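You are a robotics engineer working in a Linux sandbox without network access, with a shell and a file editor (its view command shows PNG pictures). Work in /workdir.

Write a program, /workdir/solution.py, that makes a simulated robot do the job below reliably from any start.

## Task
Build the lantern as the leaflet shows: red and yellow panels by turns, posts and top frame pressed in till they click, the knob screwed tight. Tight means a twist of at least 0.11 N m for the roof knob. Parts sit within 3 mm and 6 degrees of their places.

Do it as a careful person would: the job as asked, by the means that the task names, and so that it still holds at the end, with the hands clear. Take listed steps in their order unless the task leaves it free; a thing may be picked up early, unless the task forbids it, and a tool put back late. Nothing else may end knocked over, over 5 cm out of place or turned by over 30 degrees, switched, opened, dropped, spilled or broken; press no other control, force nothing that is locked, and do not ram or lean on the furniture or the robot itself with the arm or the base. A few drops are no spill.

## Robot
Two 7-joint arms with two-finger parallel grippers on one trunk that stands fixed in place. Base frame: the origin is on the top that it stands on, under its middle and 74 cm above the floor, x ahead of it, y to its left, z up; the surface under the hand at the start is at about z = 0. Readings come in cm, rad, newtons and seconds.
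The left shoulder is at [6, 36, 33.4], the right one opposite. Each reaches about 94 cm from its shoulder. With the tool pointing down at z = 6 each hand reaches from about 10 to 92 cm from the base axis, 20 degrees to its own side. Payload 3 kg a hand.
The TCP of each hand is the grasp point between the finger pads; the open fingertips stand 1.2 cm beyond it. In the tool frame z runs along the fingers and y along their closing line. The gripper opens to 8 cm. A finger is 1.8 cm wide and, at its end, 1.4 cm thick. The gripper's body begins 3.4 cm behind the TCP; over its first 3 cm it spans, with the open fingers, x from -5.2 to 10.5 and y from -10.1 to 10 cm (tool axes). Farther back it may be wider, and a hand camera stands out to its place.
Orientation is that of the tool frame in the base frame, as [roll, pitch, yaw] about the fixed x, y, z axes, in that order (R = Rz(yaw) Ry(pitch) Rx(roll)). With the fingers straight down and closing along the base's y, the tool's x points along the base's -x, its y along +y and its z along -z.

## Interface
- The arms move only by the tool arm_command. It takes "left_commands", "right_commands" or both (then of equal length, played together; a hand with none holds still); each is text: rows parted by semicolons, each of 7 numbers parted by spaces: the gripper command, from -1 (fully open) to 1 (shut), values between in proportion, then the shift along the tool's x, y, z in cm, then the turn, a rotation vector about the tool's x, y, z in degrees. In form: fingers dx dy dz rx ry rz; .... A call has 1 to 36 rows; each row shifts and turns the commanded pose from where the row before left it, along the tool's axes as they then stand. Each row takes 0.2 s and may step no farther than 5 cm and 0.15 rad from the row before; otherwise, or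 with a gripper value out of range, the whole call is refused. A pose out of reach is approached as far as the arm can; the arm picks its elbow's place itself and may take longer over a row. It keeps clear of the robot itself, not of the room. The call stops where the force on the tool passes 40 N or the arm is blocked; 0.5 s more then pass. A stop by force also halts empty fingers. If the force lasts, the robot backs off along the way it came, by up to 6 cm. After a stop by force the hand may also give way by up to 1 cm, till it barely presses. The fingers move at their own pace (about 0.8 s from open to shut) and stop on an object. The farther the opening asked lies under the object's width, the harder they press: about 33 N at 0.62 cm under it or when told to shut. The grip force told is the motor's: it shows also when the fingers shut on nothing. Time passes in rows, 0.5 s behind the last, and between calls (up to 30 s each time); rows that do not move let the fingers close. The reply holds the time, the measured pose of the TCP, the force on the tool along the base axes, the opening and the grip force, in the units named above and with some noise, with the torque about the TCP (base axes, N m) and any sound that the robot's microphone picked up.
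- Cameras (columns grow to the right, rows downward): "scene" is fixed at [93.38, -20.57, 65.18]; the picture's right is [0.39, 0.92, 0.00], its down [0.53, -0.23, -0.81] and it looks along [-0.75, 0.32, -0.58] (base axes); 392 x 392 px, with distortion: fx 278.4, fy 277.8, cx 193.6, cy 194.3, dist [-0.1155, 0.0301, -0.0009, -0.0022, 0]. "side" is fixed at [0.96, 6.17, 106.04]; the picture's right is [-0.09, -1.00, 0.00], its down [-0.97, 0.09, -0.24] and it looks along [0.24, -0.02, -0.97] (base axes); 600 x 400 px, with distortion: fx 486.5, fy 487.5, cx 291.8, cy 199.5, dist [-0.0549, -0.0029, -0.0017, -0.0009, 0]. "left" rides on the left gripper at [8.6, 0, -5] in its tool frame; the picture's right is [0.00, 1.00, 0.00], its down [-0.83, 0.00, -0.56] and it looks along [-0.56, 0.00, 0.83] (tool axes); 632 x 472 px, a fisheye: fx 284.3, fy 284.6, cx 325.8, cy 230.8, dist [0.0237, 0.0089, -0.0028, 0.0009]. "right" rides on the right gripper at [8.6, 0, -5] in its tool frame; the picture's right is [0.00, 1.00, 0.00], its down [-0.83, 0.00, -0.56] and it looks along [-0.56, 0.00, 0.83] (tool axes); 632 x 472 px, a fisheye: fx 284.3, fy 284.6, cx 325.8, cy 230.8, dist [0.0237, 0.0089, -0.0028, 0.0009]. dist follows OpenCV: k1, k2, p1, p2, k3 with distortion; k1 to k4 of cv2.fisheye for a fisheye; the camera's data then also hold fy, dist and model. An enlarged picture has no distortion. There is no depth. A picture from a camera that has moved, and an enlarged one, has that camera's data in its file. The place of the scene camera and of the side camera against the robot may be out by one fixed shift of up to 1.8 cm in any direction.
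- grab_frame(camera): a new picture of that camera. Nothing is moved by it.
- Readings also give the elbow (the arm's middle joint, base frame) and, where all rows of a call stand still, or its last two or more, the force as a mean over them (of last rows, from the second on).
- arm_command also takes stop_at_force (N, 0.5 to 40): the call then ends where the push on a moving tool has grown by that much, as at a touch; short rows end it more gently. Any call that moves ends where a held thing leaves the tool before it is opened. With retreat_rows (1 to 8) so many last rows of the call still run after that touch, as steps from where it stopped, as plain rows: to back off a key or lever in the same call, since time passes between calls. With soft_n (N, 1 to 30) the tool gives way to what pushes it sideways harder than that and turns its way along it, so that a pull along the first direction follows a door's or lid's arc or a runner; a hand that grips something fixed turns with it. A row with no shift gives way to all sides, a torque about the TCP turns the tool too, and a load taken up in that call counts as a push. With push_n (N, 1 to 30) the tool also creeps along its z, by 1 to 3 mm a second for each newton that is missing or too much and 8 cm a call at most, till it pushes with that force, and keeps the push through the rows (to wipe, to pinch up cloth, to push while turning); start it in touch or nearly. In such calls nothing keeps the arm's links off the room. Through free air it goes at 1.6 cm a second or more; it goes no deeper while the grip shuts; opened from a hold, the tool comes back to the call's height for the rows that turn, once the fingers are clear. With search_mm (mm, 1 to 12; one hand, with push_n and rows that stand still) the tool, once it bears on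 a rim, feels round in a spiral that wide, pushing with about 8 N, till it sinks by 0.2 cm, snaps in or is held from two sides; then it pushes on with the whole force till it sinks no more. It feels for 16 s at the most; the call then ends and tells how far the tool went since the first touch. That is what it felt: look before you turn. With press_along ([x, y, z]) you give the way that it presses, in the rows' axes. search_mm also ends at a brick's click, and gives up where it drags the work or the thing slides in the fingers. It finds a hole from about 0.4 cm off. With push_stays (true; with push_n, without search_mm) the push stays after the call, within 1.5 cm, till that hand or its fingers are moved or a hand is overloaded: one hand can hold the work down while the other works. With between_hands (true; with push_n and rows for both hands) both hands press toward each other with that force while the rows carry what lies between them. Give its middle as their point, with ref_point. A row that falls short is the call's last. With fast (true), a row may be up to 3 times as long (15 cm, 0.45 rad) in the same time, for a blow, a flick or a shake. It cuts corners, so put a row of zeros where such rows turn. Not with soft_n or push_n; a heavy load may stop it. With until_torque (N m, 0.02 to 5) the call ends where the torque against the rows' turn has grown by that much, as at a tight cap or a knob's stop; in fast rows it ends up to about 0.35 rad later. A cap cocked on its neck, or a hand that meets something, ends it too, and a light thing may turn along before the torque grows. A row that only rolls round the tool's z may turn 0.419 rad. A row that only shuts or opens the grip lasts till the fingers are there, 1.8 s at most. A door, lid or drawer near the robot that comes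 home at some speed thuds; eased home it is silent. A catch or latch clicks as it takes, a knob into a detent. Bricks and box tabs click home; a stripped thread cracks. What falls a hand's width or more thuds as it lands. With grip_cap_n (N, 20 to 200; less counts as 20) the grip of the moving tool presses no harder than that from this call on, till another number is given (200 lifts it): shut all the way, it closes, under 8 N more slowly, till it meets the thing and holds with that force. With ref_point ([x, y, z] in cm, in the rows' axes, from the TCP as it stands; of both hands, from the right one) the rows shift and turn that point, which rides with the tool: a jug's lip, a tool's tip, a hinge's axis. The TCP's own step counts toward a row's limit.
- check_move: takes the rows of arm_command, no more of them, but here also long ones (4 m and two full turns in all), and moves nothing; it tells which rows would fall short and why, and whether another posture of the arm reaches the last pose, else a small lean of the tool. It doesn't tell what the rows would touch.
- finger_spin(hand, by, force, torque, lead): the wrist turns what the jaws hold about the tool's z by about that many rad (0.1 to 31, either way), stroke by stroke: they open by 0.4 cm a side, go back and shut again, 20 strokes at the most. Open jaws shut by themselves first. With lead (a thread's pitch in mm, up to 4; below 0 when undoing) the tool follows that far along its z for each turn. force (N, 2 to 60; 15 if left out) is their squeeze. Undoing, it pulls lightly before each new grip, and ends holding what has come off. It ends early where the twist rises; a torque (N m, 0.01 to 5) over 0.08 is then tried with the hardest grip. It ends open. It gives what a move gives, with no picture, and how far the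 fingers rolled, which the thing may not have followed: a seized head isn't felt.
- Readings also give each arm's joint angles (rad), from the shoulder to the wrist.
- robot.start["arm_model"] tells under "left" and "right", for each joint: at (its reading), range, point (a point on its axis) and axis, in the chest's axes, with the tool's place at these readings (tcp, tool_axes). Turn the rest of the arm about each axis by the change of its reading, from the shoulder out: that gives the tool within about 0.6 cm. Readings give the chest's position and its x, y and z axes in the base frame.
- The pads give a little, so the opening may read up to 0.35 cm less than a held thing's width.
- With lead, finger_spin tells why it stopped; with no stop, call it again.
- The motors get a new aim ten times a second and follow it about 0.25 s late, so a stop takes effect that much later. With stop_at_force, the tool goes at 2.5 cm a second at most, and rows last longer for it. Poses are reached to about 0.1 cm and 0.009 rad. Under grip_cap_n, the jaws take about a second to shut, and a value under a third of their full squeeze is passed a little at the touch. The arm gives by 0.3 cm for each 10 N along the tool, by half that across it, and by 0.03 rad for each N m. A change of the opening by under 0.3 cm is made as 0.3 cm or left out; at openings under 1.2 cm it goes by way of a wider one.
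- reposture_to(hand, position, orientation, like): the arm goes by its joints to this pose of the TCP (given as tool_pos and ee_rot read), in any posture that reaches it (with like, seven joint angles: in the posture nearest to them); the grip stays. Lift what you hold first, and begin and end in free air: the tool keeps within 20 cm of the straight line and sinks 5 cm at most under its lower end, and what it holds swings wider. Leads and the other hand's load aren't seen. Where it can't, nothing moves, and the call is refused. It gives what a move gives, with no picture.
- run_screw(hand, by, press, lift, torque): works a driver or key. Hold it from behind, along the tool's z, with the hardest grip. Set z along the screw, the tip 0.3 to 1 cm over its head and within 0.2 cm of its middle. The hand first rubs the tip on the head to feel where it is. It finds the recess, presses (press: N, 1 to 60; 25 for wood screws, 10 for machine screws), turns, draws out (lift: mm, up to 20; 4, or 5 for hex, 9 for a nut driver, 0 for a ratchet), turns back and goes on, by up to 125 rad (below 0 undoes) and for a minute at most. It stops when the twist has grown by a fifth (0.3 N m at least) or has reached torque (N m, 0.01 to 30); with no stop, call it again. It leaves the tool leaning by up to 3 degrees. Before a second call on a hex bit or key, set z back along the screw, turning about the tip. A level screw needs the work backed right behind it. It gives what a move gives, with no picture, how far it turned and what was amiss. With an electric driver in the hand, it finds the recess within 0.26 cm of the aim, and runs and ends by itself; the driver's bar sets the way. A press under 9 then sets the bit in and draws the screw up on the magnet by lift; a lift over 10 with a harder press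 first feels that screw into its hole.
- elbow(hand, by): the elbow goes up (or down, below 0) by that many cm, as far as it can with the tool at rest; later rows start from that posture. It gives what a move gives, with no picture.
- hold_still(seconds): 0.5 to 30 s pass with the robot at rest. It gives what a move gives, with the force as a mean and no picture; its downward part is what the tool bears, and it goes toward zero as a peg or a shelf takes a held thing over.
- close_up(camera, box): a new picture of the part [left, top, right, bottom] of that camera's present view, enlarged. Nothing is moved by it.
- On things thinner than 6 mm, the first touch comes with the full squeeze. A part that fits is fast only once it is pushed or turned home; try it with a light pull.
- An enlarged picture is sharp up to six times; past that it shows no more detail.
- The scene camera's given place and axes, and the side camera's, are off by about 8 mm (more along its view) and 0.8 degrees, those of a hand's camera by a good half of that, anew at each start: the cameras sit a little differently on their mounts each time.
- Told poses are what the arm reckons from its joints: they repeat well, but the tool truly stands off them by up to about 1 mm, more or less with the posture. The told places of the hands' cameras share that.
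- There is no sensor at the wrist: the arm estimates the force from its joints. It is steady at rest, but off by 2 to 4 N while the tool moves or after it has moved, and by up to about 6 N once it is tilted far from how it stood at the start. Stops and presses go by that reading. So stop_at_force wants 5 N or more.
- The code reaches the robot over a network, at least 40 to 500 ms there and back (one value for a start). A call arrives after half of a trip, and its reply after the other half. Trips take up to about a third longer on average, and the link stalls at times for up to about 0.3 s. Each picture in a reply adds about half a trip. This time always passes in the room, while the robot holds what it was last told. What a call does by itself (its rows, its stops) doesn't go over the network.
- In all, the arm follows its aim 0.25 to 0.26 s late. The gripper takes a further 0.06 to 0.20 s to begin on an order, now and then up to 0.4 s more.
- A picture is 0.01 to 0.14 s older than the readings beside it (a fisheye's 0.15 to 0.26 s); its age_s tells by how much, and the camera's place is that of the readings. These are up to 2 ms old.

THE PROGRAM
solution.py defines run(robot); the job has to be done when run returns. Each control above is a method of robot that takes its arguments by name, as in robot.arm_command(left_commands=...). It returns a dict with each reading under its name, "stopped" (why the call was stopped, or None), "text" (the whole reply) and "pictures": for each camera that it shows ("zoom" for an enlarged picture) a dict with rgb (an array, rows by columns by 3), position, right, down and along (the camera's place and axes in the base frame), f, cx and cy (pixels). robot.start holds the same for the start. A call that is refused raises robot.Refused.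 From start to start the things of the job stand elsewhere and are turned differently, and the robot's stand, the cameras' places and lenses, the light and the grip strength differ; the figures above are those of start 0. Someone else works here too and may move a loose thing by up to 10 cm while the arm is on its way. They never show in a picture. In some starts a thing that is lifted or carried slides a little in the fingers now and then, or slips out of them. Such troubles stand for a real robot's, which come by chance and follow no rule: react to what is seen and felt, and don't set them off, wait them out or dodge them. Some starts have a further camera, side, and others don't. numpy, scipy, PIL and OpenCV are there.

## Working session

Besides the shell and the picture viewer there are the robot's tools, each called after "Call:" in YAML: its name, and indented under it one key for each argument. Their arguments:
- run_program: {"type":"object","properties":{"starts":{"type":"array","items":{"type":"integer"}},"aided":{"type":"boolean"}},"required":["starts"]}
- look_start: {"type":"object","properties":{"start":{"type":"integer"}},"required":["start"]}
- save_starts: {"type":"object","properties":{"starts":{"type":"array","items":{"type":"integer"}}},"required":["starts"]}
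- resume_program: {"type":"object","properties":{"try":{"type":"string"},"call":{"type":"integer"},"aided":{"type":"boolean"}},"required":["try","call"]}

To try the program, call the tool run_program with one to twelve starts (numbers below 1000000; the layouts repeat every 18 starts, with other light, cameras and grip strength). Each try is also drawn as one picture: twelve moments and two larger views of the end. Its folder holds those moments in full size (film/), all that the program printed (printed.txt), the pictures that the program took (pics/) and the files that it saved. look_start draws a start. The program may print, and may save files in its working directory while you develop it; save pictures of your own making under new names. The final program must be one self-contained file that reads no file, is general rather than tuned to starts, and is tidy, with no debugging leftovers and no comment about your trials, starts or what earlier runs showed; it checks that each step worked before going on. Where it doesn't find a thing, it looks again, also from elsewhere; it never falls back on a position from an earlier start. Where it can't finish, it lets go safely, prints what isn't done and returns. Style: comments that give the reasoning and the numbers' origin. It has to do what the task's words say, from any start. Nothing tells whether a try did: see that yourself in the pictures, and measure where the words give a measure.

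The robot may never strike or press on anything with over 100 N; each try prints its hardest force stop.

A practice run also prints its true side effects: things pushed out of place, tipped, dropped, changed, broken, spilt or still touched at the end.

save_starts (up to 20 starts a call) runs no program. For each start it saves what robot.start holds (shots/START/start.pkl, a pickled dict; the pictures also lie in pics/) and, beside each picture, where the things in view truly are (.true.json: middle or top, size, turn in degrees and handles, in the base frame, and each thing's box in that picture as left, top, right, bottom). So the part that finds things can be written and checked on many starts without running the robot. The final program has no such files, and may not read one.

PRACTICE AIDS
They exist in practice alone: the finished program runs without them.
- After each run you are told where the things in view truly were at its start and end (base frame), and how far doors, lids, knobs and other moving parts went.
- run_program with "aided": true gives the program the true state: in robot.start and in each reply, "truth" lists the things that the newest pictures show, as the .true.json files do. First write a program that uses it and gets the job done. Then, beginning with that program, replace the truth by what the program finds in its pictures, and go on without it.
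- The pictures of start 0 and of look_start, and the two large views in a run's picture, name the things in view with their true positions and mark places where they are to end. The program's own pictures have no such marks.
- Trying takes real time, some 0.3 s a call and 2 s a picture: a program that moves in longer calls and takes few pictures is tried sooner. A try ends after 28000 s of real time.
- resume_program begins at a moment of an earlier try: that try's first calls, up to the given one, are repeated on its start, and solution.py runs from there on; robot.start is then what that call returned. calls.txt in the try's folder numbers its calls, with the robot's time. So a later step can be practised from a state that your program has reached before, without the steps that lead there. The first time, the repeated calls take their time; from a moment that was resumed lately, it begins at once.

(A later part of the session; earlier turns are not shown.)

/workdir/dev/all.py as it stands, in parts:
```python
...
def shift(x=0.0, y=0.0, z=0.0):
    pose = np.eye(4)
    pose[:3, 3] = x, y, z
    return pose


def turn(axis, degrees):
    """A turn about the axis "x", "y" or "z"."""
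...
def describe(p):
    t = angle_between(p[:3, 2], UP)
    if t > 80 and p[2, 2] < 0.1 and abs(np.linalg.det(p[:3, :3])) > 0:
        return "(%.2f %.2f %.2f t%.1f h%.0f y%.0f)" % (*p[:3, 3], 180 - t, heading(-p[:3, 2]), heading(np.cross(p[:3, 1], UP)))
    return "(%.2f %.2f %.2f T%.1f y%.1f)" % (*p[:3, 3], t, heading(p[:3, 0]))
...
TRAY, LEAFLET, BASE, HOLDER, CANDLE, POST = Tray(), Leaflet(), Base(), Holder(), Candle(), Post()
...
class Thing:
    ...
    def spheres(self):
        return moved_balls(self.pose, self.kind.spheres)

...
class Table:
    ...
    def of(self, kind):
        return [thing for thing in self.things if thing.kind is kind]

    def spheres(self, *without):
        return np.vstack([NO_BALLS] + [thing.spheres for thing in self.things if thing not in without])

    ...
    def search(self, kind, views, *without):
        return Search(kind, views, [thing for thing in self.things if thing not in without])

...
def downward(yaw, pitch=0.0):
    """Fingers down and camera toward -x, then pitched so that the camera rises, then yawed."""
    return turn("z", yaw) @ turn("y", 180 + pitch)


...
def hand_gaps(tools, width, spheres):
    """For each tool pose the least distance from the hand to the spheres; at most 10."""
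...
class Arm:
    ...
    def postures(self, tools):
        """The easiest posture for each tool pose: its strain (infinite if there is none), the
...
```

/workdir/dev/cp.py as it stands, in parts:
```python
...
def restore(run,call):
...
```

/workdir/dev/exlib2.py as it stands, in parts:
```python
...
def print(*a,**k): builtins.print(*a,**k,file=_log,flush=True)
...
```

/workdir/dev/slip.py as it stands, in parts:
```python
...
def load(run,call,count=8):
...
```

View /workdir/view/a.png

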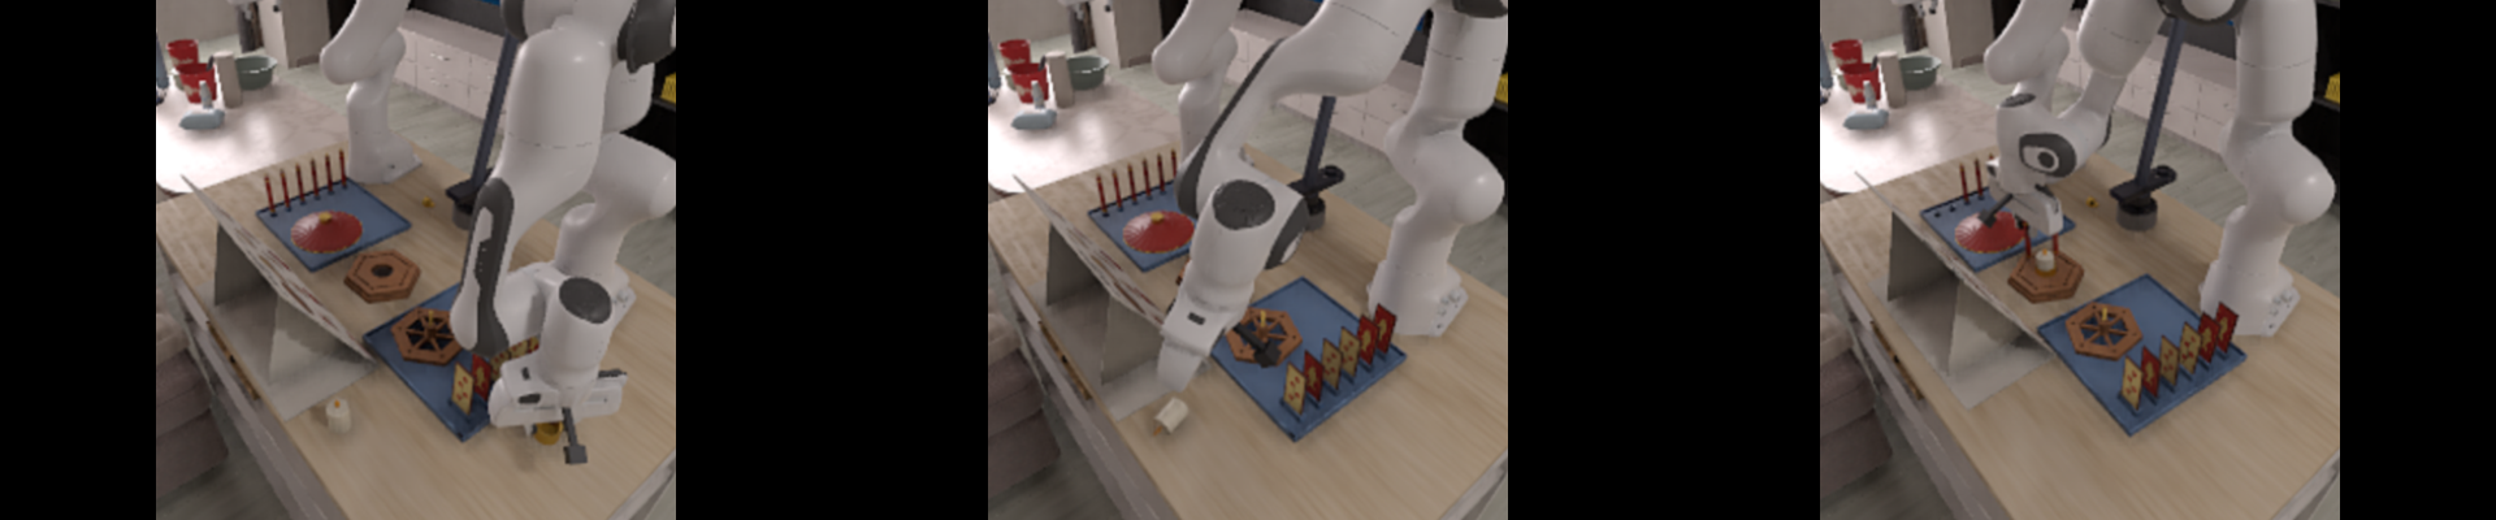

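```bash
cd /workdir && sed -n '600,$p' runs/057_start198/log.txt | grep -v "settle\|fit#" | cut -c1-150 | head -70; grep -n "class Tray" -A62 src/3_kinds.py
```

```text
1218 UNTWIST left (42.02 40.29 40.01 t0.1 h-29 y9) [-0.113 -0.62  -0.003  2.484 -0.003  1.281  0.044]
1218 FIRST 4.9 0 left (30.77 51.13 27.55 t15.0 h90 y-90)
1221 travel left (30.77 51.13 27.55 t15.0 h90 y-90) [ 0.058  0.098  0.047 -0.002 -0.002 -0.007] None via z40
1223 seek red panel (39.77 42.69 0.60 T0.0 y70.7) 0.211
1223   blot (33.54 28.93 6.60 T0.0 y-21.1) 0.017
1223 twisted [ 0.072 -0.881 -0.742  2.817 -0.337  1.194 -1.841]
1227 UNTWIST left (42.04 51.14 39.98 t0.0 h-60 y30) [-0.422 -0.527  0.021  2.417  0.01   1.251  0.12 ]
1227 FIRST 5.6 0 left (30.77 26.33 14.20 t45.0 h-90 y-90)
1230 travel left (30.77 26.33 14.20 t45.0 h-90 y-90) [ 0.048  0.034 -0.019 -0.007 -0.001 -0.004] None via z40
1232 seek red panel (41.60 41.51 0.60 T0.0 y119.1) 0.211
1232   blot (25.06 41.31 9.60 T0.0 y18.6) 0.081
1233 twisted [ 0.108 -0.147  0.621  2.824 -0.56   1.075 -0.433]
1237 UNTWIST left (42.02 26.40 40.02 t0.1 h-110 y-20) [ 0.257 -0.586  0.005  2.461  0.002  1.269 -0.091]
1237 FIRST 0.0 0 left (33.48 4.20 28.99 t0.0 h-30 y150)
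1242 travel left (33.48 4.20 28.99 t0.0 h-30 y150) [ 0.075 -0.075  0.107  0.002  0.001  0.001] None via z40
1247 FIRST 0.3 0 left (26.11 1.28 27.87 t15.0 h-150 y30)
1253 travel left (26.11 1.28 27.87 t15.0 h-150 y30) [ 0.015 -0.018 -0.003  0.001 -0.001  0.004] None via z29
1262 FIRST 0.6 0 left (36.07 11.12 27.87 t15.0 h60 y-120)
1266 travel left (36.07 11.12 27.87 t15.0 h60 y-120) [ 0.058  0.09  -0.053 -0.004  0.004 -0.005] None via z28
1272 FIRST 2.4 0 left (31.33 5.54 28.99 t0.0 h150 y-30)
1275 travel left (31.33 5.54 28.99 t0.0 h150 y-30) [-0.055 -0.053  0.027  0.006 -0.001 -0.003] None via z29
1288 rim [('(33.78 -1.10 2.69 t84.3 h-94 y20)', np.float64(0.39)), ('(33.47 -1.23 2.66 t85.5 h-98 y116)', np.float64(0.39)), ('(33.98 -1.15 2.22 t88.4
1290 among red panel (34.15 -1.14 2.05 t89.1 h-93 y-114) 0.353 53
1290 among red panel (33.99 -1.00 2.50 t85.3 h-94 y19) 0.351 52
1290 among red panel (34.03 -1.08 2.35 t89.4 h-94 y90) 0.349 52
1290 among red panel (34.83 10.94 1.50 t94.6 h86 y19) 0.342 51
1290 among red panel (35.05 10.78 1.59 t95.2 h84 y124) 0.342 51
1290 among red panel (33.88 -1.10 2.71 t85.2 h-95 y122) 0.318 48
1290 among red panel (34.74 10.99 1.84 t91.1 h87 y-119) 0.32 47
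1290 among red panel (34.93 10.74 2.03 t92.0 h85 y100) 0.267 39
1295 travel left (38.00 34.00 36.00 t0.0 h165 y-15) [ 0.04   0.02  -0.11  -0.001  0.003 -0.   ] None via z36
1300 travel left (38.00 29.00 36.00 t0.0 h90 y-90) [ 0.04   0.01   0.01  -0.006 -0.002 -0.003] None via z36
1304 travel left (34.00 24.00 36.00 t0.0 h5 y-175) [ 0.03  -0.12   0.03   0.006 -0.002  0.003] None via z36
1312 seek red panel (29.37 19.76 0.75 t90.0 h-91 y134) 0.199
1312   blot (19.85 -41.97 13.00 T0.0 y-9.9) 0.291
1317 travel left (52.00 44.00 32.00 t0.0 h10 y-170) [-0.01   0.06  -0.09   0.001  0.002  0.002] None via z36
1319 twisted [ 1.173 -0.707 -1.183  2.309 -0.691  1.232 -2.606]
1323 UNTWIST left (42.00 43.86 39.94 t0.2 h71 y10) [-0.197 -0.6   -0.016  2.471 -0.007  1.272 -0.037]
1325 travel left (29.00 54.00 34.00 t0.0 h170 y-10) [ 0.03  -0.09  -0.04  -0.006  0.001  0.002] None via z40
1331 travel left (32.00 10.00 30.00 t0.0 h0 y-180) [ 0.02  -0.06   0.01   0.005 -0.     0.003] None via z34
1344 seek red panel (29.15 19.85 0.75 t90.0 h-93 y132) 0.196
1344   blot (15.92 -53.12 9.00 T0.0 y-6.6) 0.215
1349 travel left (52.00 14.00 36.00 t0.0 h30 y-150) [ 0.     0.    -0.08  -0.002  0.007  0.002] None via z36
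1357 travel right (38.00 -34.00 36.00 t0.0 h-165 y15) [ 0.01  -0.05  -0.1   -0.004  0.002 -0.002] None via z38
1360 travel right (38.00 -29.00 36.00 t0.0 h-90 y90) [ 0.06   0.04   0.02  -0.    -0.     0.003] None via z36
1376 seek red panel (41.74 40.03 0.60 T0.0 y87.2) 0.18
1376   blot (33.11 -10.81 4.60 T0.0 y29.0) 0.275
1385 travel right (34.00 -24.00 36.00 t0.0 h-5 y175) [ 0.01  -0.03   0.03   0.003 -0.002 -0.   ] None via z36
1389 travel right (52.00 -44.00 32.00 t0.0 h-10 y170) [-0.04  -0.03   0.    -0.001  0.002 -0.006] None via z36
1396 travel right (29.00 -54.00 34.00 t0.0 h-170 y10) [ 0.02  -0.01   0.    -0.001 -0.001 -0.   ] None via z34
1413 seek red panel (41.74 40.06 0.60 T0.0 y86.9) 0.178
1413   blot (36.92 3.78 4.90 T0.0 y-2.2) 0.235
1421 travel right (32.00 -10.00 30.00 t0.0 h-0 y180) [-0.06  -0.04   0.04   0.006  0.005  0.004] None via z34
1424 travel right (52.00 -14.00 36.00 t0.0 h-30 y150) [-0.06  -0.03   0.11  -0.004 -0.004 -0.004] None via z36
1439 seek red panel (41.71 40.04 0.60 T0.0 y85.8) 0.177
1440   blot (36.89 3.77 4.90 T0.0 y-7.8) 0.204
89:class Tray(Kind):
90-    name, period = "tray", 180
91-    half, floor = (14.0, 14.25), 0.6
92-    marks = [("blue", 1, np.vstack([rectangle(13.5, 13.75, 0.9, 7), rectangle(11.5, 11.75, 0.6, 4)])),
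93-             ("blue", -1, rectangle(14.7, 14.95, 0.9, 7))]
94-    spheres = balls(rectangle(13.8, 14.05, 1.15, 41), 0.4)
95-
96-
97-class Leaflet(Kind):
98-    """The board leans back at 57 degrees. Its frame lies under its top edge, x toward its back."""
99-    name, period = "leaflet", 360
100-    board = shift(-17.2) @ turn("y", -57)
101-    marks = [("pale", 1, apply(board, np.vstack([lattice([0.8, 30.7], np.linspace(-20, 20, 7), [0]),
102-                                                 lattice(np.linspace(3, 28, 5), [-20.3, 20.3], [0])]))),
103-             ("pale", -1, apply(board, np.vstack([lattice([-1.2], np.linspace(-20, 20, 9), [0]),
104-                                                  lattice([1, 4, 7], [-23, 23], [0])])))]
105-    spheres = balls(np.vstack([apply(board, lattice(np.linspace(1, 30.5, 15), np.linspace(-20, 20, 19), [-0.8])),
106-                               lattice(np.arange(-15, 2, 2.2), np.linspace(-20, 20, 19), [-1.0])]), 1.5)
107-
108-
109-class Base(Kind):
110-    name, period, colours = "base", 60, ("brown", "amber")
111-    top = 2.4
112-    marks = [("brown", 1, np.vstack([circle(3.8, 2.4, 6), circle(7.2, 2.2, 6), circle(6.2, 2.2, 6, 30)])),
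113-             ("brown", -1, np.vstack([circle(9.6, 0.6, 6), circle(8.4, 0.6, 6, 30)])),
114-             ("blue", -1, circle(3.2, 2.4, 6, 30))]
115-    spheres = discs([3.5, 5.4, 7.0], 1.2, 1.15)
116-    # The dark insides of the holes and slots begin below the 0.15 cm chamfers.
117-    openings = sixfold(moved_edges(shift(6), ring(0.41, 2.25, OFF_DARK, 12)),
118-                       *(moved_edges(turn("z", 30), line([5.196 + 0.18 * side, -1.9, 2.25],
119-                                                         [5.196 + 0.18 * side, 1.9, 2.25],
120-                                                         [side, 0, 0], OFF_DARK, 7)) for side in (-1, 1)))
121-
122-    def outline(self, eye):
123-        return joined([self.openings, silhouette([(8.5, 0), (8.5, 1.1), (7.85, 1.11), (7.85, 2.3)], eye, OFF_WARM,
124-                                                 hexagon=True)])
125-
126-
127-class Holder(Kind):
128-    name, rests, twins = "candle holder", (STANDING, lying(2.25)), (upside_down(2.8),)
129-    marks = [("gold", 1, np.vstack([circle(1.9, 2.5, 8), circle(1.9, 0.3, 8)])),
130-             ("gold", -1, np.vstack([circle(3.4, 1.4, 10)]))]
131-    spheres = np.vstack([discs([1.55], z, 0.7) for z in (0.7, 1.4, 2.1)])
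132-    # The fingertips have to stay above the base, so the low grips serve only to move or turn it.
133-    grips = grips([2.6, 1.4, 0.4], 4.5) + grips([3.0], 4.5, cost=2.2)
134-    fitting = Fitting(1.2, 3.5, 10, False)
135-
136-    def outline(self, eye):
137-        outside = silhouette([(2.15, 0), (2.25, 0.1), (2.25, 2.8)], eye, OFF_GOLD)
138-        return joined([outside, ring(1.89, 2.7, OFF_DARK, 30)]) if eye[2] > 4 else outside
139-
140-
141-class Candle(Kind):
142-    name, rests, signed = "candle", (STANDING, lying(1.8)), False
143-    # The body hardly differs from the table in colour, so the small flame has to give it away.
144-    marks = [("amber", 1, lattice([0], [0], [5.5, 5.9])),
145-             ("amber", -1, np.vstack([circle(1.4, 5.0, 8), circle(1.2, 1.0, 4)]))]
146-    spheres = np.vstack([discs([1.1], z, 0.7) for z in (0.7, 1.8, 3.0, 4.1)] + [column(0.45, 5.2, 6.6)])
147-    grips, spare_grips = grips([4.05, 4.6], 3.6), grips([2.5, 1.0], 3.6, cost=1.0)
148-    fitting = Fitting(2.5, 5.5, 12, False)
149-
150-    def outline(self, eye):
151-        return silhouette([(1.7, 0), (1.8, 0.1), (1.8, 5.0)], eye, (-0.4, 0.2, 1.2))
```

```bash
cd /workdir && cat > /tmp/st.py <<'E'
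import glob,re
for d in sorted(glob.glob('runs/05[5-7]_start*')+glob.glob('runs/04*_start*')):
    try: L=open(d+'/log.txt').read().splitlines()
    except: continue
    i=0
    for i,l in enumerate(L):
        m=re.search(r'gripped (red|yellow) panel 4\.',l)
        if m:
            out=[]
            for l2 in L[i+1:]:
                if '=====' in l2: break
                m=re.search(r'framed .* step \[(.*?)\] \[(.*?)\] share (\S+)',l2)
                if m: out.append('F%s/%s'%(m.group(2).split()[1],m.group(3)))
                m=re.search(r'slot .* step \[(.*?)\].* share (\S+)',l2)
                if m: out.append('S%s/%s'%(m.group(1).split()[1],m.group(2)))
                m=re.search(r'touch (\S+) \[(.*?)\]',l2)
                if m: out.append('T%s@%s'%(m.group(1)[:4],m.group(2).split()[1]))
                if 'SETBACK' in l2: out.append(l2[13:])
            print(d[5:],' '.join(out)[:170])
E
python3 /tmp/st.py | tail -70
```

```text
047_start144 F1.3/0.93 S0.03/1.00 T1.60@0. T1.61@0.13 T1.58@-0.13 T1.59@0.26 T-0.0@-0.26
047_start144 F-0.6/0.86 S0./1.00 T-0.0@0.
047_start147 F-2.1/0.96 S0.08/1.00 T-0.0@0.
047_start150 F-0.1/1.00 S0.09/0.94 T-0.0@0.
047_start150 F-0.3/1.00 S0.07/1.00 T-0.0@0.
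047_start153 F0.4/1.00 S0.06/1.00 T-0.0@0.
047_start153 F-0.7/0.96 S0.04/1.00 T-0.0@0.
047_start161 F-0.4/0.97 S0.05/0.97 T-0.0@0.
047_start161 F-0.2/0.95 S0.07/0.47 T1.58@0. T0.00@0.13
048_start147 F-0.2/1.00 S0.06/1.00 T1.52@0. T1.56@0.13 T-0.0@-0.13
048_start147 F0.2/1.00 S0./0.00 T11.1@0. F0./1.00 F-0./0.76 F-0./0.76 F-0.1/0.76 S0./0.00 T10.9@0. F-0./1.00 S0./0.00 T10.8@0. F-0./1.00 F-0./0.76 F-0./0.76 F0.6/0.73 S0./0.00 T11.0@0
048_start147 F-0.7/0.86 S0./0.00 T0.01@0.
048_start150 F-0.5/0.97 S0.11/1.00 T-0.0@0.
048_start150 F-0.1/0.96 S-0./1.00 T-0.0@0.
048_start153 F-0.2/0.96 S0.1/1.00 T1.50@0. T1.55@0.13 T-0.0@-0.13
048_start153 F-0.9/0.92 S0.02/0.89 T-0.0@0.
055_start162 F1.1/0.95 S0.05/0.97 T-0.0@0.
055_start162 F-0.7/1.00 S0.01/1.00 T-0.0@0.
055_start164 F-0.2/1.00 S0.08/1.00 T-0.0@0.
055_start164 F1.7/0.34 F3.3/0.50 F3.6/1.00 F3.6/1.00 S-0.05/1.00 T0.01@0.
055_start168 F-0.5/1.00 S0.12/0.92 T-0.0@0.
055_start168 F-0.5/1.00 S0.08/1.00 T-0.0@0.
055_start171 F-0./0.96 S0.04/0.78 T0.00@0.
055_start171 F-0.5/1.00 S-0./0.78 T0.00@0.
055_start171 F-0.2/1.00 S0.06/1.00 T-0.0@0.
055_start172 F0.8/1.00 S-0.01/0.92 T-0.0@0.
055_start172 F-0.6/1.00 S-0.1/1.00 T-0.0@0.
055_start179 F-1.5/0.98 S0.08/0.83 T0.04@0.
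055_start179 F-0.4/0.95 S0.02/1.00 T1.56@0. T-0.0@0.13
056_start181 F-0.1/1.00 S0.11/1.00 T-0.0@0.
056_start183 F0.4/0.95 S-0.18/1.00 T-0.0@0.
056_start183 F-0.5/1.00 S0.08/0.92 T-0.0@0.
056_start188 F-0.3/0.97 S0.1/0.78 T-0.0@0.
056_start188 F-0.3/1.00 S0.06/1.00 T-0.0@0.
056_start191 F-0./0.39 F0.5/0.67 F2.2/0.63 F1.3/0.69 T-0.0@0.
056_start191 F0.2/0.86 S0./0.00 T-0.0@0.
056_start192 F-0.1/1.00 S0.06/1.00 T-0.0@0.
057_start198 F2.5/0.99 S0.04/1.00 T1.58@0. T1.58@0.13 T1.56@-0.13 T-0.0@0.26
057_start198 F-0.1/0.92 S-0.05/0.31 T0.24@0.
057_start198 F1.6/0.24 F-0.6/0.35 F14.9/0.97 F12.2/0.42 S-0.03/0.00 T0.49@0.
057_start198 the red panel slipped out
057_start199 the red panel slipped out
057_start199 F-0./1.00 F-0.1/1.00 T0.04@0.
057_start199 F0./0.88 S-0.03/1.00 T-0.0@0.
057_start200 F-0.5/1.00 S0.07/1.00 T-0.0@0.
057_start200 F-0.2/1.00 S-0./0.89 T-0.0@0.
057_start201 F-2.1/1.00 S0.01/0.78 T-0.0@0.
057_start204 F-0.5/1.00 S0.09/1.00 T-0.0@0.
057_start204 F-0.2/1.00 S-0.09/0.78 T0.00@0.
057_start207 F1.4/0.78 S-0.03/1.00 T-0.0@0.
057_start207 F-0.6/0.81 S-0.02/0.92 T0.00@0.
057_start207 F-0.4/0.91 S-0.12/1.00 T1.49@0. T1.52@0.13 T1.46@-0.13
057_start208 F2.7/0.72 F3./0.63 F3.3/0.62 F3.3/0.63 S0./0.00 T-0.0@0.
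057_start208 F0.8/0.07 F0.8/0.20 F12.6/0.22 F12.1/0.20 S0.1/0.08 T-0.3@0.
057_start208 F0.1/0.70 F-0.3/0.97 F-0.4/0.99 F-1.4/0.87 S0./0.00 T-0.0@0.
057_start210 F0./1.00 S-0.02/0.81 T0.07@0.
057_start215 F-0.9/1.00 S0.07/1.00 T-0.0@0.
057_start215 F-0.3/0.96 S0.07/1.00 T1.57@0. T-0.0@0.13
```

```bash
cd /workdir && grep -n "class Panel" -A50 src/3_kinds.py; grep -n "class Slot" -A16 src/3_kinds.py; sed -n 1,88p src/3_kinds.py; cat dev/cp.py
```

```text
169:class Panel(Kind):
170-    period = 180
171-    rests, twins = (STANDING, lying(0.15) @ turn("z", 90), lying(2.2)), (upside_down(12.1),)
172-    spheres = balls(lattice(np.linspace(-1.85, 1.85, 6), [0], np.linspace(0.35, 10.65, 15)), 0.35)
173-    # Only a grip on its faces fits between the posts. It is aimed from above their tops.
174-    spare_grips = (grips([6.5, 4.0, 1.5], 0.3, (0, 180), 2.0)
175-                   + grips([8.3, 7.0, 5.5, 4.0, 2.5, 1.0], 4.4, (90, 270), 3.0))
176-    grips = grips([8.9, 9.6, 10.3], 0.3, (0, 180)) + grips([9.6, 10.3, 11.0], 4.4, (90, 270), 2.0)
177-    fitting = Fitting(1.2, 15.0, 12, False)
178-
179-    def __init__(self, name, colour):
180-        self.name = name
181-        self.marks = [(colour, 1, lattice([-1.4, 1.4], [0], np.linspace(2.2, 9.9, 6))),
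182-                      (colour, -1, np.vstack([lattice([-2.6, 2.6], [0], [3, 6, 9]),
183-                                              lattice([-1, 1], [0], [0.6, 11.5])]))]
184-
185-    def facing(self, poses, eyes):
186-        sight = unit(eyes - poses[..., :3, 3] - 5.5 * poses[..., :3, 2])
187-        return np.clip((np.abs((sight * poses[..., :3, 1]).sum(-1)) - 0.1) / 0.25, 0, 1)
188-
189-    def outline(self, eye):
190-        if abs(eye[1]) > 1.5:
191-            # The painted field in its dark rim shows the same whatever stands behind the panel.
192-            # The rim is wider at the foot, which tells the two ends apart.
193-            y, onto_rim = 0.15 * np.sign(eye[1]), (-0.8, -0.2, 0.0)
194-            foot = y * np.sign(eye[2])
195-            return joined([line([x, y, 1.8], [x, y, 10.4], [x, 0, 0], onto_rim, 20) for x in (-1.94, 1.94)]
196-                          + [line([-1.6, y, 1.45], [1.6, y, 1.45], -UP, onto_rim, 10),
197-                             line([-1.6, y, 10.72], [1.6, y, 10.72], UP, onto_rim, 10),
198-                             line([-1.8, foot, 0], [1.8, foot, 0], -UP, OFF_DARK_RIM, 14)])
199-        # Held by its faces, it shows its own hand's camera only the near side of its rim.
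200-        x = 2.2 * np.sign(eye[0])
201-        return joined([line([x, y, 0.3], [x, y, 10.7], [0, y, 0], OFF_DARK_RIM, 18) for y in (-0.15, 0.15)]
202-                      + [line([x, -0.05, 0], [x, 0.05, 0], -UP, OFF_DARK_RIM, 10)])
203-
204-
205-class Slot(Kind):
206-    """An empty place in the panels' rack, in the frame of a panel that stands in it."""
207-    name = "slot"
208-    spheres = balls(lattice(range(-2, 3), [0], [1]), 0.7)
209-
210-    def outline(self, eye):
211-        return joined([line([-2.1, y, 1.6], [2.1, y, 1.6], [0, y, 0], OFF_DARK, 10) for y in (-0.2, 0.2)]
212-                      + [line([x, -0.1, 1.6], [x, 0.1, 1.6], [x, 0, 0], OFF_DARK, 4) for x in (-2.3, 2.3)]
213-                      + [line([x, -0.4, 1.6], [x, 0.4, 1.6], [-x, 0, 0], OFF_DARK, 4) for x in (-2.6, 2.6)])
214-
215-
216-class Frame(Kind):
217-    name, period, colours = "top frame", 60, ("brown", "gold", "amber")
218-    marks = [("brown", 1, np.vstack([circle(6.9, 0.8, 6), circle(5.5, 0.8, 6, 30)])),
219-             ("brown", -1, np.vstack([circle(8.6, 0.6, 6), circle(7.6, 0.6, 6, 30)])),
205:class Slot(Kind):
206-    """An empty place in the panels' rack, in the frame of a panel that stands in it."""
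207-    name = "slot"
208-    spheres = balls(lattice(range(-2, 3), [0], [1]), 0.7)
209-
210-    def outline(self, eye):
211-        return joined([line([-2.1, y, 1.6], [2.1, y, 1.6], [0, y, 0], OFF_DARK, 10) for y in (-0.2, 0.2)]
212-                      + [line([x, -0.1, 1.6], [x, 0.1, 1.6], [x, 0, 0], OFF_DARK, 4) for x in (-2.3, 2.3)]
213-                      + [line([x, -0.4, 1.6], [x, 0.4, 1.6], [-x, 0, 0], OFF_DARK, 4) for x in (-2.6, 2.6)])
214-
215-
216-class Frame(Kind):
217-    name, period, colours = "top frame", 60, ("brown", "gold", "amber")
218-    marks = [("brown", 1, np.vstack([circle(6.9, 0.8, 6), circle(5.5, 0.8, 6, 30)])),
219-             ("brown", -1, np.vstack([circle(8.6, 0.6, 6), circle(7.6, 0.6, 6, 30)])),
220-             ("brown", -1, circle(3.1, 0.7, 6, 30))]
221-    spheres = np.vstack([balls(sixfold(*(line([r, 0, 0.6], [r * 0.58, r * 0.72, 0.6], UP, UP, 6) for r in (5.7, 6.9)),

# ------------------------------------------------------------------------------------------------
# The things on the table. All sizes were measured in enlarged pictures. Each thing's frame has its
# origin in the middle of its foot, z up, and x through a corner or along the width.
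# ------------------------------------------------------------------------------------------------

def band(radius, low, high, eye, contrast):
    """The two borders of a painted band round a cylinder, on the side that faces the eye."""
    facing = circle(1, 0, 24) @ unit(eye * [1, 1, 0]) > 0.4
    return joined([chosen(ring(radius, height, contrast, 24)._replace(across=np.tile(way * UP, (24, 1))), facing)
                   for height, way in ((low, -1), (high, 1))])


def discs(radii, height, size):
    """Rings of spheres that fill a flat round body."""
    return np.vstack([balls(circle(r, height, max(1, int(4.5 * r / size))), size) for r in radii])


def column(radius, low, high):
    return balls(lattice([0], [0], np.linspace(low, high, 2 + int((high - low) / radius))), radius)


def rectangle(half_x, half_y, height, count):
    run = np.linspace(-1, 1, count)
    return np.vstack([lattice(run * half_x, [-half_y, half_y], [height]),
                      lattice([-half_x, half_x], run * half_y, [height])])


def lying(axis_height, slope=0.0):
    """The rest pose of a round part on its side, its foot's middle at the given height."""
    return shift(0, 0, axis_height) @ turn("y", 90 + slope)


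def upside_down(height):
    return shift(0, 0, height) @ turn("y", 180)


STANDING = np.eye(4)
ALL_ROUND = tuple(range(0, 360, 15))

# A place to take a part: a frame on it with y along the closing line, the part's width there, the
# turns of that frame about the part's axis that are as good, and how much the grip is disliked.
Grip = namedtuple("Grip", "frame width spins cost")

# How a part goes home: how far it sinks from the first touch, the height above its seat from which
# it is aimed, the push (N), and whether it clicks.
Fitting = namedtuple("Fitting", "depth hover force clicks")


def grips(heights, width, spins=ALL_ROUND, cost=0.0):
    """The first height is the best. Higher ones hold less deep, but keep the hand farther from what is below."""
    return [Grip(shift(0, 0, height), width, spins, cost + np.clip(2 * (height - heights[0]), 0, 3)
                 + 0.3 * max(0, heights[0] - height)) for height in heights]


class Kind:
    """marks: (colour, +1 or -1, points) where a colour should or should not show.
    colours: all that it shows, so that no other thing is found in it.
    rests: the poses in which it can lie on a flat top. period: its symmetry about z (0: round).
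    twins: turns that leave its colours where they are, so that only its edges tell them apart.
    spare_grips: further places to take it once it has fallen."""
    colours = ("red", "brown", "gold", "amber", "straw")
    rests, twins, spare_grips = (STANDING,), (), []
    period = 0
    signed = True       # whether its edges have a known bright side

    @property
    def middle(self):
        return self.spheres[:, :3].mean(0)

    @property
    def small(self):
        """Small parts may land in any of several ways."""
        return len(self.rests) > 1

    def centred(self, rest):
        """The rest pose with the part's middle over the origin."""
        return shift(*-apply(rest, self.middle[None])[0, :2]) @ rest

    def outline(self, eye):
        """The edges that show from the eye, all in the kind's own frame."""
        raise NotImplementedError

    def facing(self, poses, eyes):
        """How well it shows from the eye: 1, or down to 0 for a flat thing that is seen edge-on."""
        return 1.0


exec(open('/workdir/dev/t1.py').read())
import glob
K={k.name:k for k in (TRAY,LEAFLET,BASE,HOLDER,CANDLE,POST,RED,YELLOW,FRAME,ROOF,KNOB)}
class R: start=pickle.load(open('/workdir/shots/0/start.pkl','rb'))
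def restore(run,call):
    cp=pickle.load(open('/workdir/runs/%s/cp%04d.pkl'%(run,call),'rb'))
    b=Builder(R()); t=b.table; b.link.readings.update(cp['readings'])
    k=dict(K); k['lantern']=Lantern(tuple((K[n],np.array(p)) for n,p in cp['parts']))
    for n,p,known,sd in cp['things']:
        t.things.append(Thing(k[n],np.array(p),known)); t.things[-1].set_down=sd
    t.lantern=t.of(k['lantern'])[0]; t.stands={K[n]:list(np.array(v)) for n,v in cp['stands'].items()}; t.stands[YELLOW]=t.stands[RED]
    t.racks=balls(np.vstack([*apply(np.array(t.stands[POST]),UP[None]),*apply(np.array(t.stands[RED]),lattice(range(-2,3),[0],[1]))]),0.7)
    for arm,(m,c,f,busy) in zip(b.arms,cp['arms']): arm.mount,arm.table,arm.fingers=np.array(m),np.array(c),f
    return b
```

```bash
cd /workdir && cat > /tmp/lf.py <<'E'
exec(open('/workdir/dev/cp.py').read())
b=restore('057_start208',163); t=b.table; arm=b.arms[0]
lf=t.of(LEAFLET)[0]; print(describe(lf.pose), [describe(x.pose) for x in t.of(TRAY)])
tool=shift(58.67,30.01,1.77)@downward(-162,-29.7)
print(describe(tool))
st,roll,links=arm.postures(tool[None]); print(st,roll,links)
print('room',(cdist(links[0],lf.spheres[:,:3])-lf.spheres[:,3]).min(1)-6)
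print('hand',hand_gaps(tool[None],4.8,lf.spheres))
for r in np.linspace(-3.6,2,15):
    w=(tool@shift(0,0,-20.7)@turn('z',np.degrees(r))@shift(8.8))[:3,3]
    print(round(r,2),w.round(1),((cdist(w[None],lf.spheres[:,:3])-1.5).min()-6).round(1))
for c in (163,206): print(pickle.load(open('/workdir/runs/057_start208/cp%04d.pkl'%c,'rb'))['readings']['left_joint angles'])
E
python3 /tmp/lf.py; grep -h "blocked" runs/0[45]*/log.txt | cut -c1-140 | head -20; grep -l "blocked" runs/0[45]*/log.txt; cat src/2_vision.py | sed -n 60,257p
```

```text
(61.99 3.32 0.00 T0.0 y0.6) ['(30.03 30.66 0.00 T0.0 y0.1)', '(27.86 -20.61 0.00 T0.0 y-0.3)']
(58.67 30.01 1.77 t29.7 h18 y-162)
[0.27] [-2.781] [[[68.424 33.179 19.751]
  [64.543 33.552 21.79 ]
  [60.662 33.926 23.83 ]
  [56.53  34.678 27.961]
  [52.397 35.43  32.092]
  [46.887 36.434 37.6  ]]]
room [ 5.507  3.545  3.124  5.359  9.369 15.983]
hand [1.892]
-3.6 [63.1 27.4 23.7] -3.0
-3.2 [61.3 30.3 24.1] -0.4
-2.8 [60.7 33.8 23.9] 3.0
-2.4 [61.2 37.1 23. ] 6.3
-2.0 [62.9 39.8 21.6] 9.2
-1.6 [65.5 41.5 19.9] 11.6
-1.2 [68.5 41.8 18.2] 13.3
-0.8 [71.5 40.8 16.7] 14.1
-0.4 [74.1 38.6 15.7] 14.2
-0.0 [75.7 35.5 15.4] 13.4
0.4 [76.2 32.1 15.7] 11.7
0.8 [75.4 28.8 16.7] 9.4
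1.2 [73.6 26.2 18.2] 6.4
1.6 [70.9 24.7 19.9] 3.1
2.0 [67.9 24.6 21.6] -0.4
[0.372, -0.117, -0.284, 2.419, 0.192, 0.784, -1.368]
[0.935, 0.408, 0.284, 2.239, -0.764, 1.489, -0.298]
1370    ! 959 arm_command ['stopped in row 2 (left hand): the arm was blocked (forearm on something outside); the commanded pose is now th']
1420    ! 991 arm_command ['stopped in row 2 (left hand): the arm was blocked (forearm on something outside); the commanded pose is now th']
1430    ! 999 arm_command ['stopped in row 2 (left hand): the arm was blocked (forearm on something outside); the commanded pose is now th']
1469    ! 1027 arm_command ['stopped in row 2 (left hand): the arm was blocked (forearm on something outside); the commanded pose is now th'
 242    ! 184 arm_command ['stopped in row 2 (left hand): the arm was blocked (forearm on something outside); the commanded pose is now th']
 243    ! 186 arm_command ['stopped in row 2 (left hand): the arm was blocked (forearm on something outside); the commanded pose is now th']
runs/048_start147/log.txt
runs/057_start208/log.txt


def hidden(eye, points, spheres):
    """Which points lie behind one of the spheres, as seen from the eye."""
    rays, centres = points - eye, spheres[:, :3] - eye
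    along = unit(rays) @ centres.T
    missed_by = (centres ** 2).sum(1) - along ** 2
    in_front = (along > 0) & (along < length(rays)[:, None] - spheres[:, 3])
    return (in_front & (missed_by < spheres[:, 3] ** 2)).any(1)


# Points on a model's edges, the edge's direction there, the way across it, and the weights of
# red, green and blue whose sum rises that way.
Edges = namedtuple("Edges", "points along across contrast")

# Weights for the contrasts that occur. Each uses the colour that the inner side lacks the most.
OFF_GOLD = (-0.5, -0.5, 1.0)
OFF_RED = (-1.0, 1.0, 0.0)          # also off the red-brown wood
OFF_WARM = (-1.0, 0.0, 1.0)
OFF_DARK = (0.4, 0.4, 0.2)
OFF_DARK_RIM = (-0.3, 0.7, 0.3)
ONTO_RED = (1.0, -1.0, 0.0)


def edges(points, along, across, contrast):
    return Edges(points, *(np.broadcast_to(np.asarray(v, float), points.shape)
                           for v in (along, across, contrast)))


def joined(parts):
    return Edges(*(np.vstack(column) for column in zip(*parts)))


def chosen(parts, keep):
    return Edges(*(column[keep] for column in parts))


def moved_edges(pose, parts):
    axes = pose[:3, :3].T
    return Edges(apply(pose, parts.points), parts.along @ axes, parts.across @ axes, parts.contrast)


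def ring(radius, height, contrast, count=16):
    out = circle(1, 0, count)
    return edges(circle(radius, height, count), np.cross(UP, out), out, contrast)


def line(start, end, across, contrast, count=8):
    start, end = np.array(start, float), np.array(end, float)
    return edges(np.linspace(start, end, count), unit(end - start), across, contrast)


def sixfold(*parts):
    return joined([moved_edges(turn("z", 60 * k), part) for k in range(6) for part in parts])


def silhouette(profile, eye, contrast, hexagon=False):
    """The outline of a turned solid, or of a hexagonal one with corners on its x axis, as seen from
    the eye. The profile lists (radius, height) from the bottom up."""
    radii, heights = np.array(profile, float).T
    if hexagon:
        parts = [sixfold(line([0.95 * r, 0.0866 * r, h], [0.55 * r, 0.7794 * r, h], UP, contrast))
                 for r, h in profile]
    else:
        parts = [ring(r, h, contrast, int(np.clip(24 * r, 12, 60))) for r, h in profile if r > 0.1]
        for (r0, h0), (r1, h1) in zip(profile, profile[1:]):
            # A cone's two outline generators are where a plane through the eye touches it.
            cosine = (r0 + (r1 - r0) * (eye[2] - h0) / (h1 - h0)) / (length(eye[:2]) + 1e-9)
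            for side in (-1, 1) if abs(cosine) < 1 and h1 - h0 > 0.2 else ():
                around = heading(eye) + side * np.degrees(np.arccos(cosine))
                low, high = circle(r0, h0, 1, around)[0], circle(r1, h1, 1, around)[0]
                parts.append(line(0.9 * low + 0.1 * high, 0.1 * low + 0.9 * high, UP, contrast,
                                  int(np.clip(3 * (h1 - h0), 3, 24))))
    points, along, _, weights = joined(parts)
    sight = unit(points - eye)
    across = unit(np.cross(along, sight))
    depths = np.sinh(np.linspace(-6, 6, 161)) * 0.05      # dense near the edge, out to 10 cm

    def strikes(side):
        ray = (points + side * across)[:, None] + sight[:, None] * depths[:, None]
        radius = length(ray[..., :2])
        if hexagon:
            radius = (ray @ circle(1 / 0.866, 0, 6, 30).T).max(-1)
        return (radius < np.interp(ray[..., 2], heights, radii, left=-1, right=-1)).any(1)

    # A candidate is on the outline if a ray just to one side strikes the solid and the other misses.
    ahead, behind = strikes(0.03), strikes(-0.03)
    return chosen(Edges(points, along, across * np.where(ahead, -1, 1)[:, None], weights), ahead != behind)


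# step: the fitted parameters; doubt: their standard deviations; share: the part of the visible
# model edges that the pictures confirm; count: how many edge points do so.
Fit = namedtuple("Fit", "step doubt share count")

EDGE_MIN = 0.06         # the least relative colour change that counts as an edge; grain gives 0.02
EDGE_NOISE = 3.0        # px; well above the scatter, as model errors are shared by many points


def edge_responses(view, pixels, normals, contrast, reach, signed):
    """How strongly each edge shows at offsets of -reach ... reach px along its normal."""
    offsets = np.arange(-reach - 1.5, reach + 1.51, 0.5)
    track = pixels[:, None] + offsets[:, None] * normals[:, None]
    beside = (normals[:, ::-1] * [-1, 1])[:, None]
    colours = sum(sample(view.rgb, track + k * beside) for k in (-2, 0, 2))
    # Dividing by the local mean makes the response independent of the light, while a step in it
    # stays symmetric, so that its middle is the edge.
    mean = cv2.blur(colours, (25, 1), borderType=cv2.BORDER_REPLICATE)[:, 3:-3]
    change = ((colours[:, 6:] - colours[:, :-6]) / mean * contrast[:, None]).sum(2)
    return change if signed else np.abs(change)


def best_basin(votes, slopes):
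    """The parameters, in sigmas, that put the most edge points on their votes. A population narrows
    in from coarse to fine; half of its steps slide a single edge far while the others stay put."""
    count, rows, centre = slopes.shape[1], np.arange(len(votes)), votes.shape[1] // 2
    slides = unit(slopes @ inverse(np.eye(count) + slopes.T @ slopes))
    elite = np.zeros((1, count))
    for scatter in 1.3 * 0.6 ** np.arange(12):
        slack = 2 * int(max(1.0, 0.3 * scatter * np.median(length(slopes)))) + 1
        widened = cv2.blur(cv2.dilate(votes, np.ones((1, slack))), (slack, 1))
        steps = np.vstack([scatter * RANDOM.normal(size=(600, count)),
                           1.3 * RANDOM.normal(size=(600, 1)) * RANDOM.choice(slides, 600)])
        tries = np.vstack([elite, RANDOM.choice(elite, len(steps)) + steps])
        columns = np.clip(np.rint(2 * tries @ slopes.T).astype(int) + centre, 0, 2 * centre)
        elite = tries[np.argsort(0.004 * (tries ** 2).sum(1) - widened[rows, columns].mean(1))[:20]]
    return elite[0]


def fit_edges(kind, views, placing, sigma, spheres=NO_BALLS):
    """Fits the parameters of `placing(step, view)`, the kind's pose in the view's camera frame.

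    `sigma` tells how far each parameter may be off. A random search over that range finds the
    basin, so that no edge is taken for its neighbour; Gauss-Newton rounds then finish."""
    count = len(sigma)

    def measure(scaled, reach):
        """Per edge point: its responses, and how far (px) one sigma of each parameter moves it."""
        responses, slopes = [], []
        for view in views:
            local = placing(scaled * sigma, view)
            model = kind.outline(inverse(local)[:3, 3])
            seen = view.inside(view.pixels(apply(local, model.points)))
            seen &= view.sees(apply(view.pose @ local, model.points), spheres)
            if not seen.any():
                continue
            points, along, across, contrast = chosen(model, seen)
            pixels, ahead, outside = (view.pixels(apply(local, points + 0.01 * d))
                                      for d in (0, along, across))
            normals = unit((ahead - pixels)[:, ::-1] * [1, -1])
            normals *= np.sign(((outside - pixels) * normals).sum(1))[:, None]
            probes = np.array([placing((scaled + 0.01 * e) * sigma, view) for e in np.eye(count)])
            slopes.append(((view.pixels(apply(probes, points)) - pixels) * normals).sum(2).T / 0.01)
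            responses.append(edge_responses(view, pixels, normals, contrast, reach, kind.signed))
        return (np.vstack(responses), np.vstack(slopes)) if slopes else (None, None)

    scaled, reach = np.zeros(count), 90
    failure = Fit(scaled, sigma, 0.0, 0)
    responses, slopes = measure(scaled, reach)
    if responses is None:
        return failure
    scaled = best_basin(np.clip(responses / (4 * EDGE_MIN) - 0.2, 0, 1).astype(np.float32), slopes)
    for reach in (8, 5, 4, 3):
        responses, slopes = measure(scaled, reach)
        if responses is None:
            return failure
        offsets = np.arange(-reach, reach + 0.1, 0.5)
        peak = 1 + np.argmax((responses * np.exp(-0.5 * (offsets / reach) ** 2))[:, 1:-1], 1)
        before, top, after = (responses[np.arange(len(peak)), peak + k] for k in (-1, 0, 1))
        found = offsets[peak] + 0.5 * np.clip((before - after) / (2 * (before - 2 * top + after) - 1e-9), -1, 1)
        change = np.zeros(count)
        for _ in range(6):
            error = found - slopes @ change
            weight = (top > EDGE_MIN) / (1 + (error / (0.25 * reach)) ** 2) / EDGE_NOISE ** 2
            normal = slopes.T @ (weight[:, None] * slopes) + np.eye(count)
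            change = np.linalg.solve(normal, slopes.T @ (weight * found) - scaled)
        scaled = scaled + change
    good = (top > EDGE_MIN) & (np.abs(error) < 1.5)
    return Fit(scaled * sigma, np.sqrt(np.diag(inverse(normal))) * sigma, good.mean(), int(good.sum()))


def fit_pose(kind, pose, views, sigma, spheres=NO_BALLS, frame=None):
    """The kind's pose near the given one that fits the views best, and the fit itself.

    `sigma` holds for the frame, by default a level one at the part's foot and turned with it. An
    arm's true place is off by up to 0.1 cm with its posture, so each further view may shift by that."""
    if frame is None:
        frame = shift(*pose[:3, 3]) @ turn("z", heading(pose[:3, 0]))
    within = inverse(frame) @ pose

    def stepped(step):
        return frame @ nudged(np.eye(4), step[:6]) @ within

    def placing(step, view):
        shifts = np.r_[0, 0, 0, step[6:]].reshape(-1, 3)
        return inverse(view.pose) @ shift(*shifts[views.index(view)]) @ stepped(step)

    fit = fit_edges(kind, views, placing, np.r_[sigma, np.full(3 * len(views) - 3, 0.1)], spheres)
    return stepped(fit.step), fit
```

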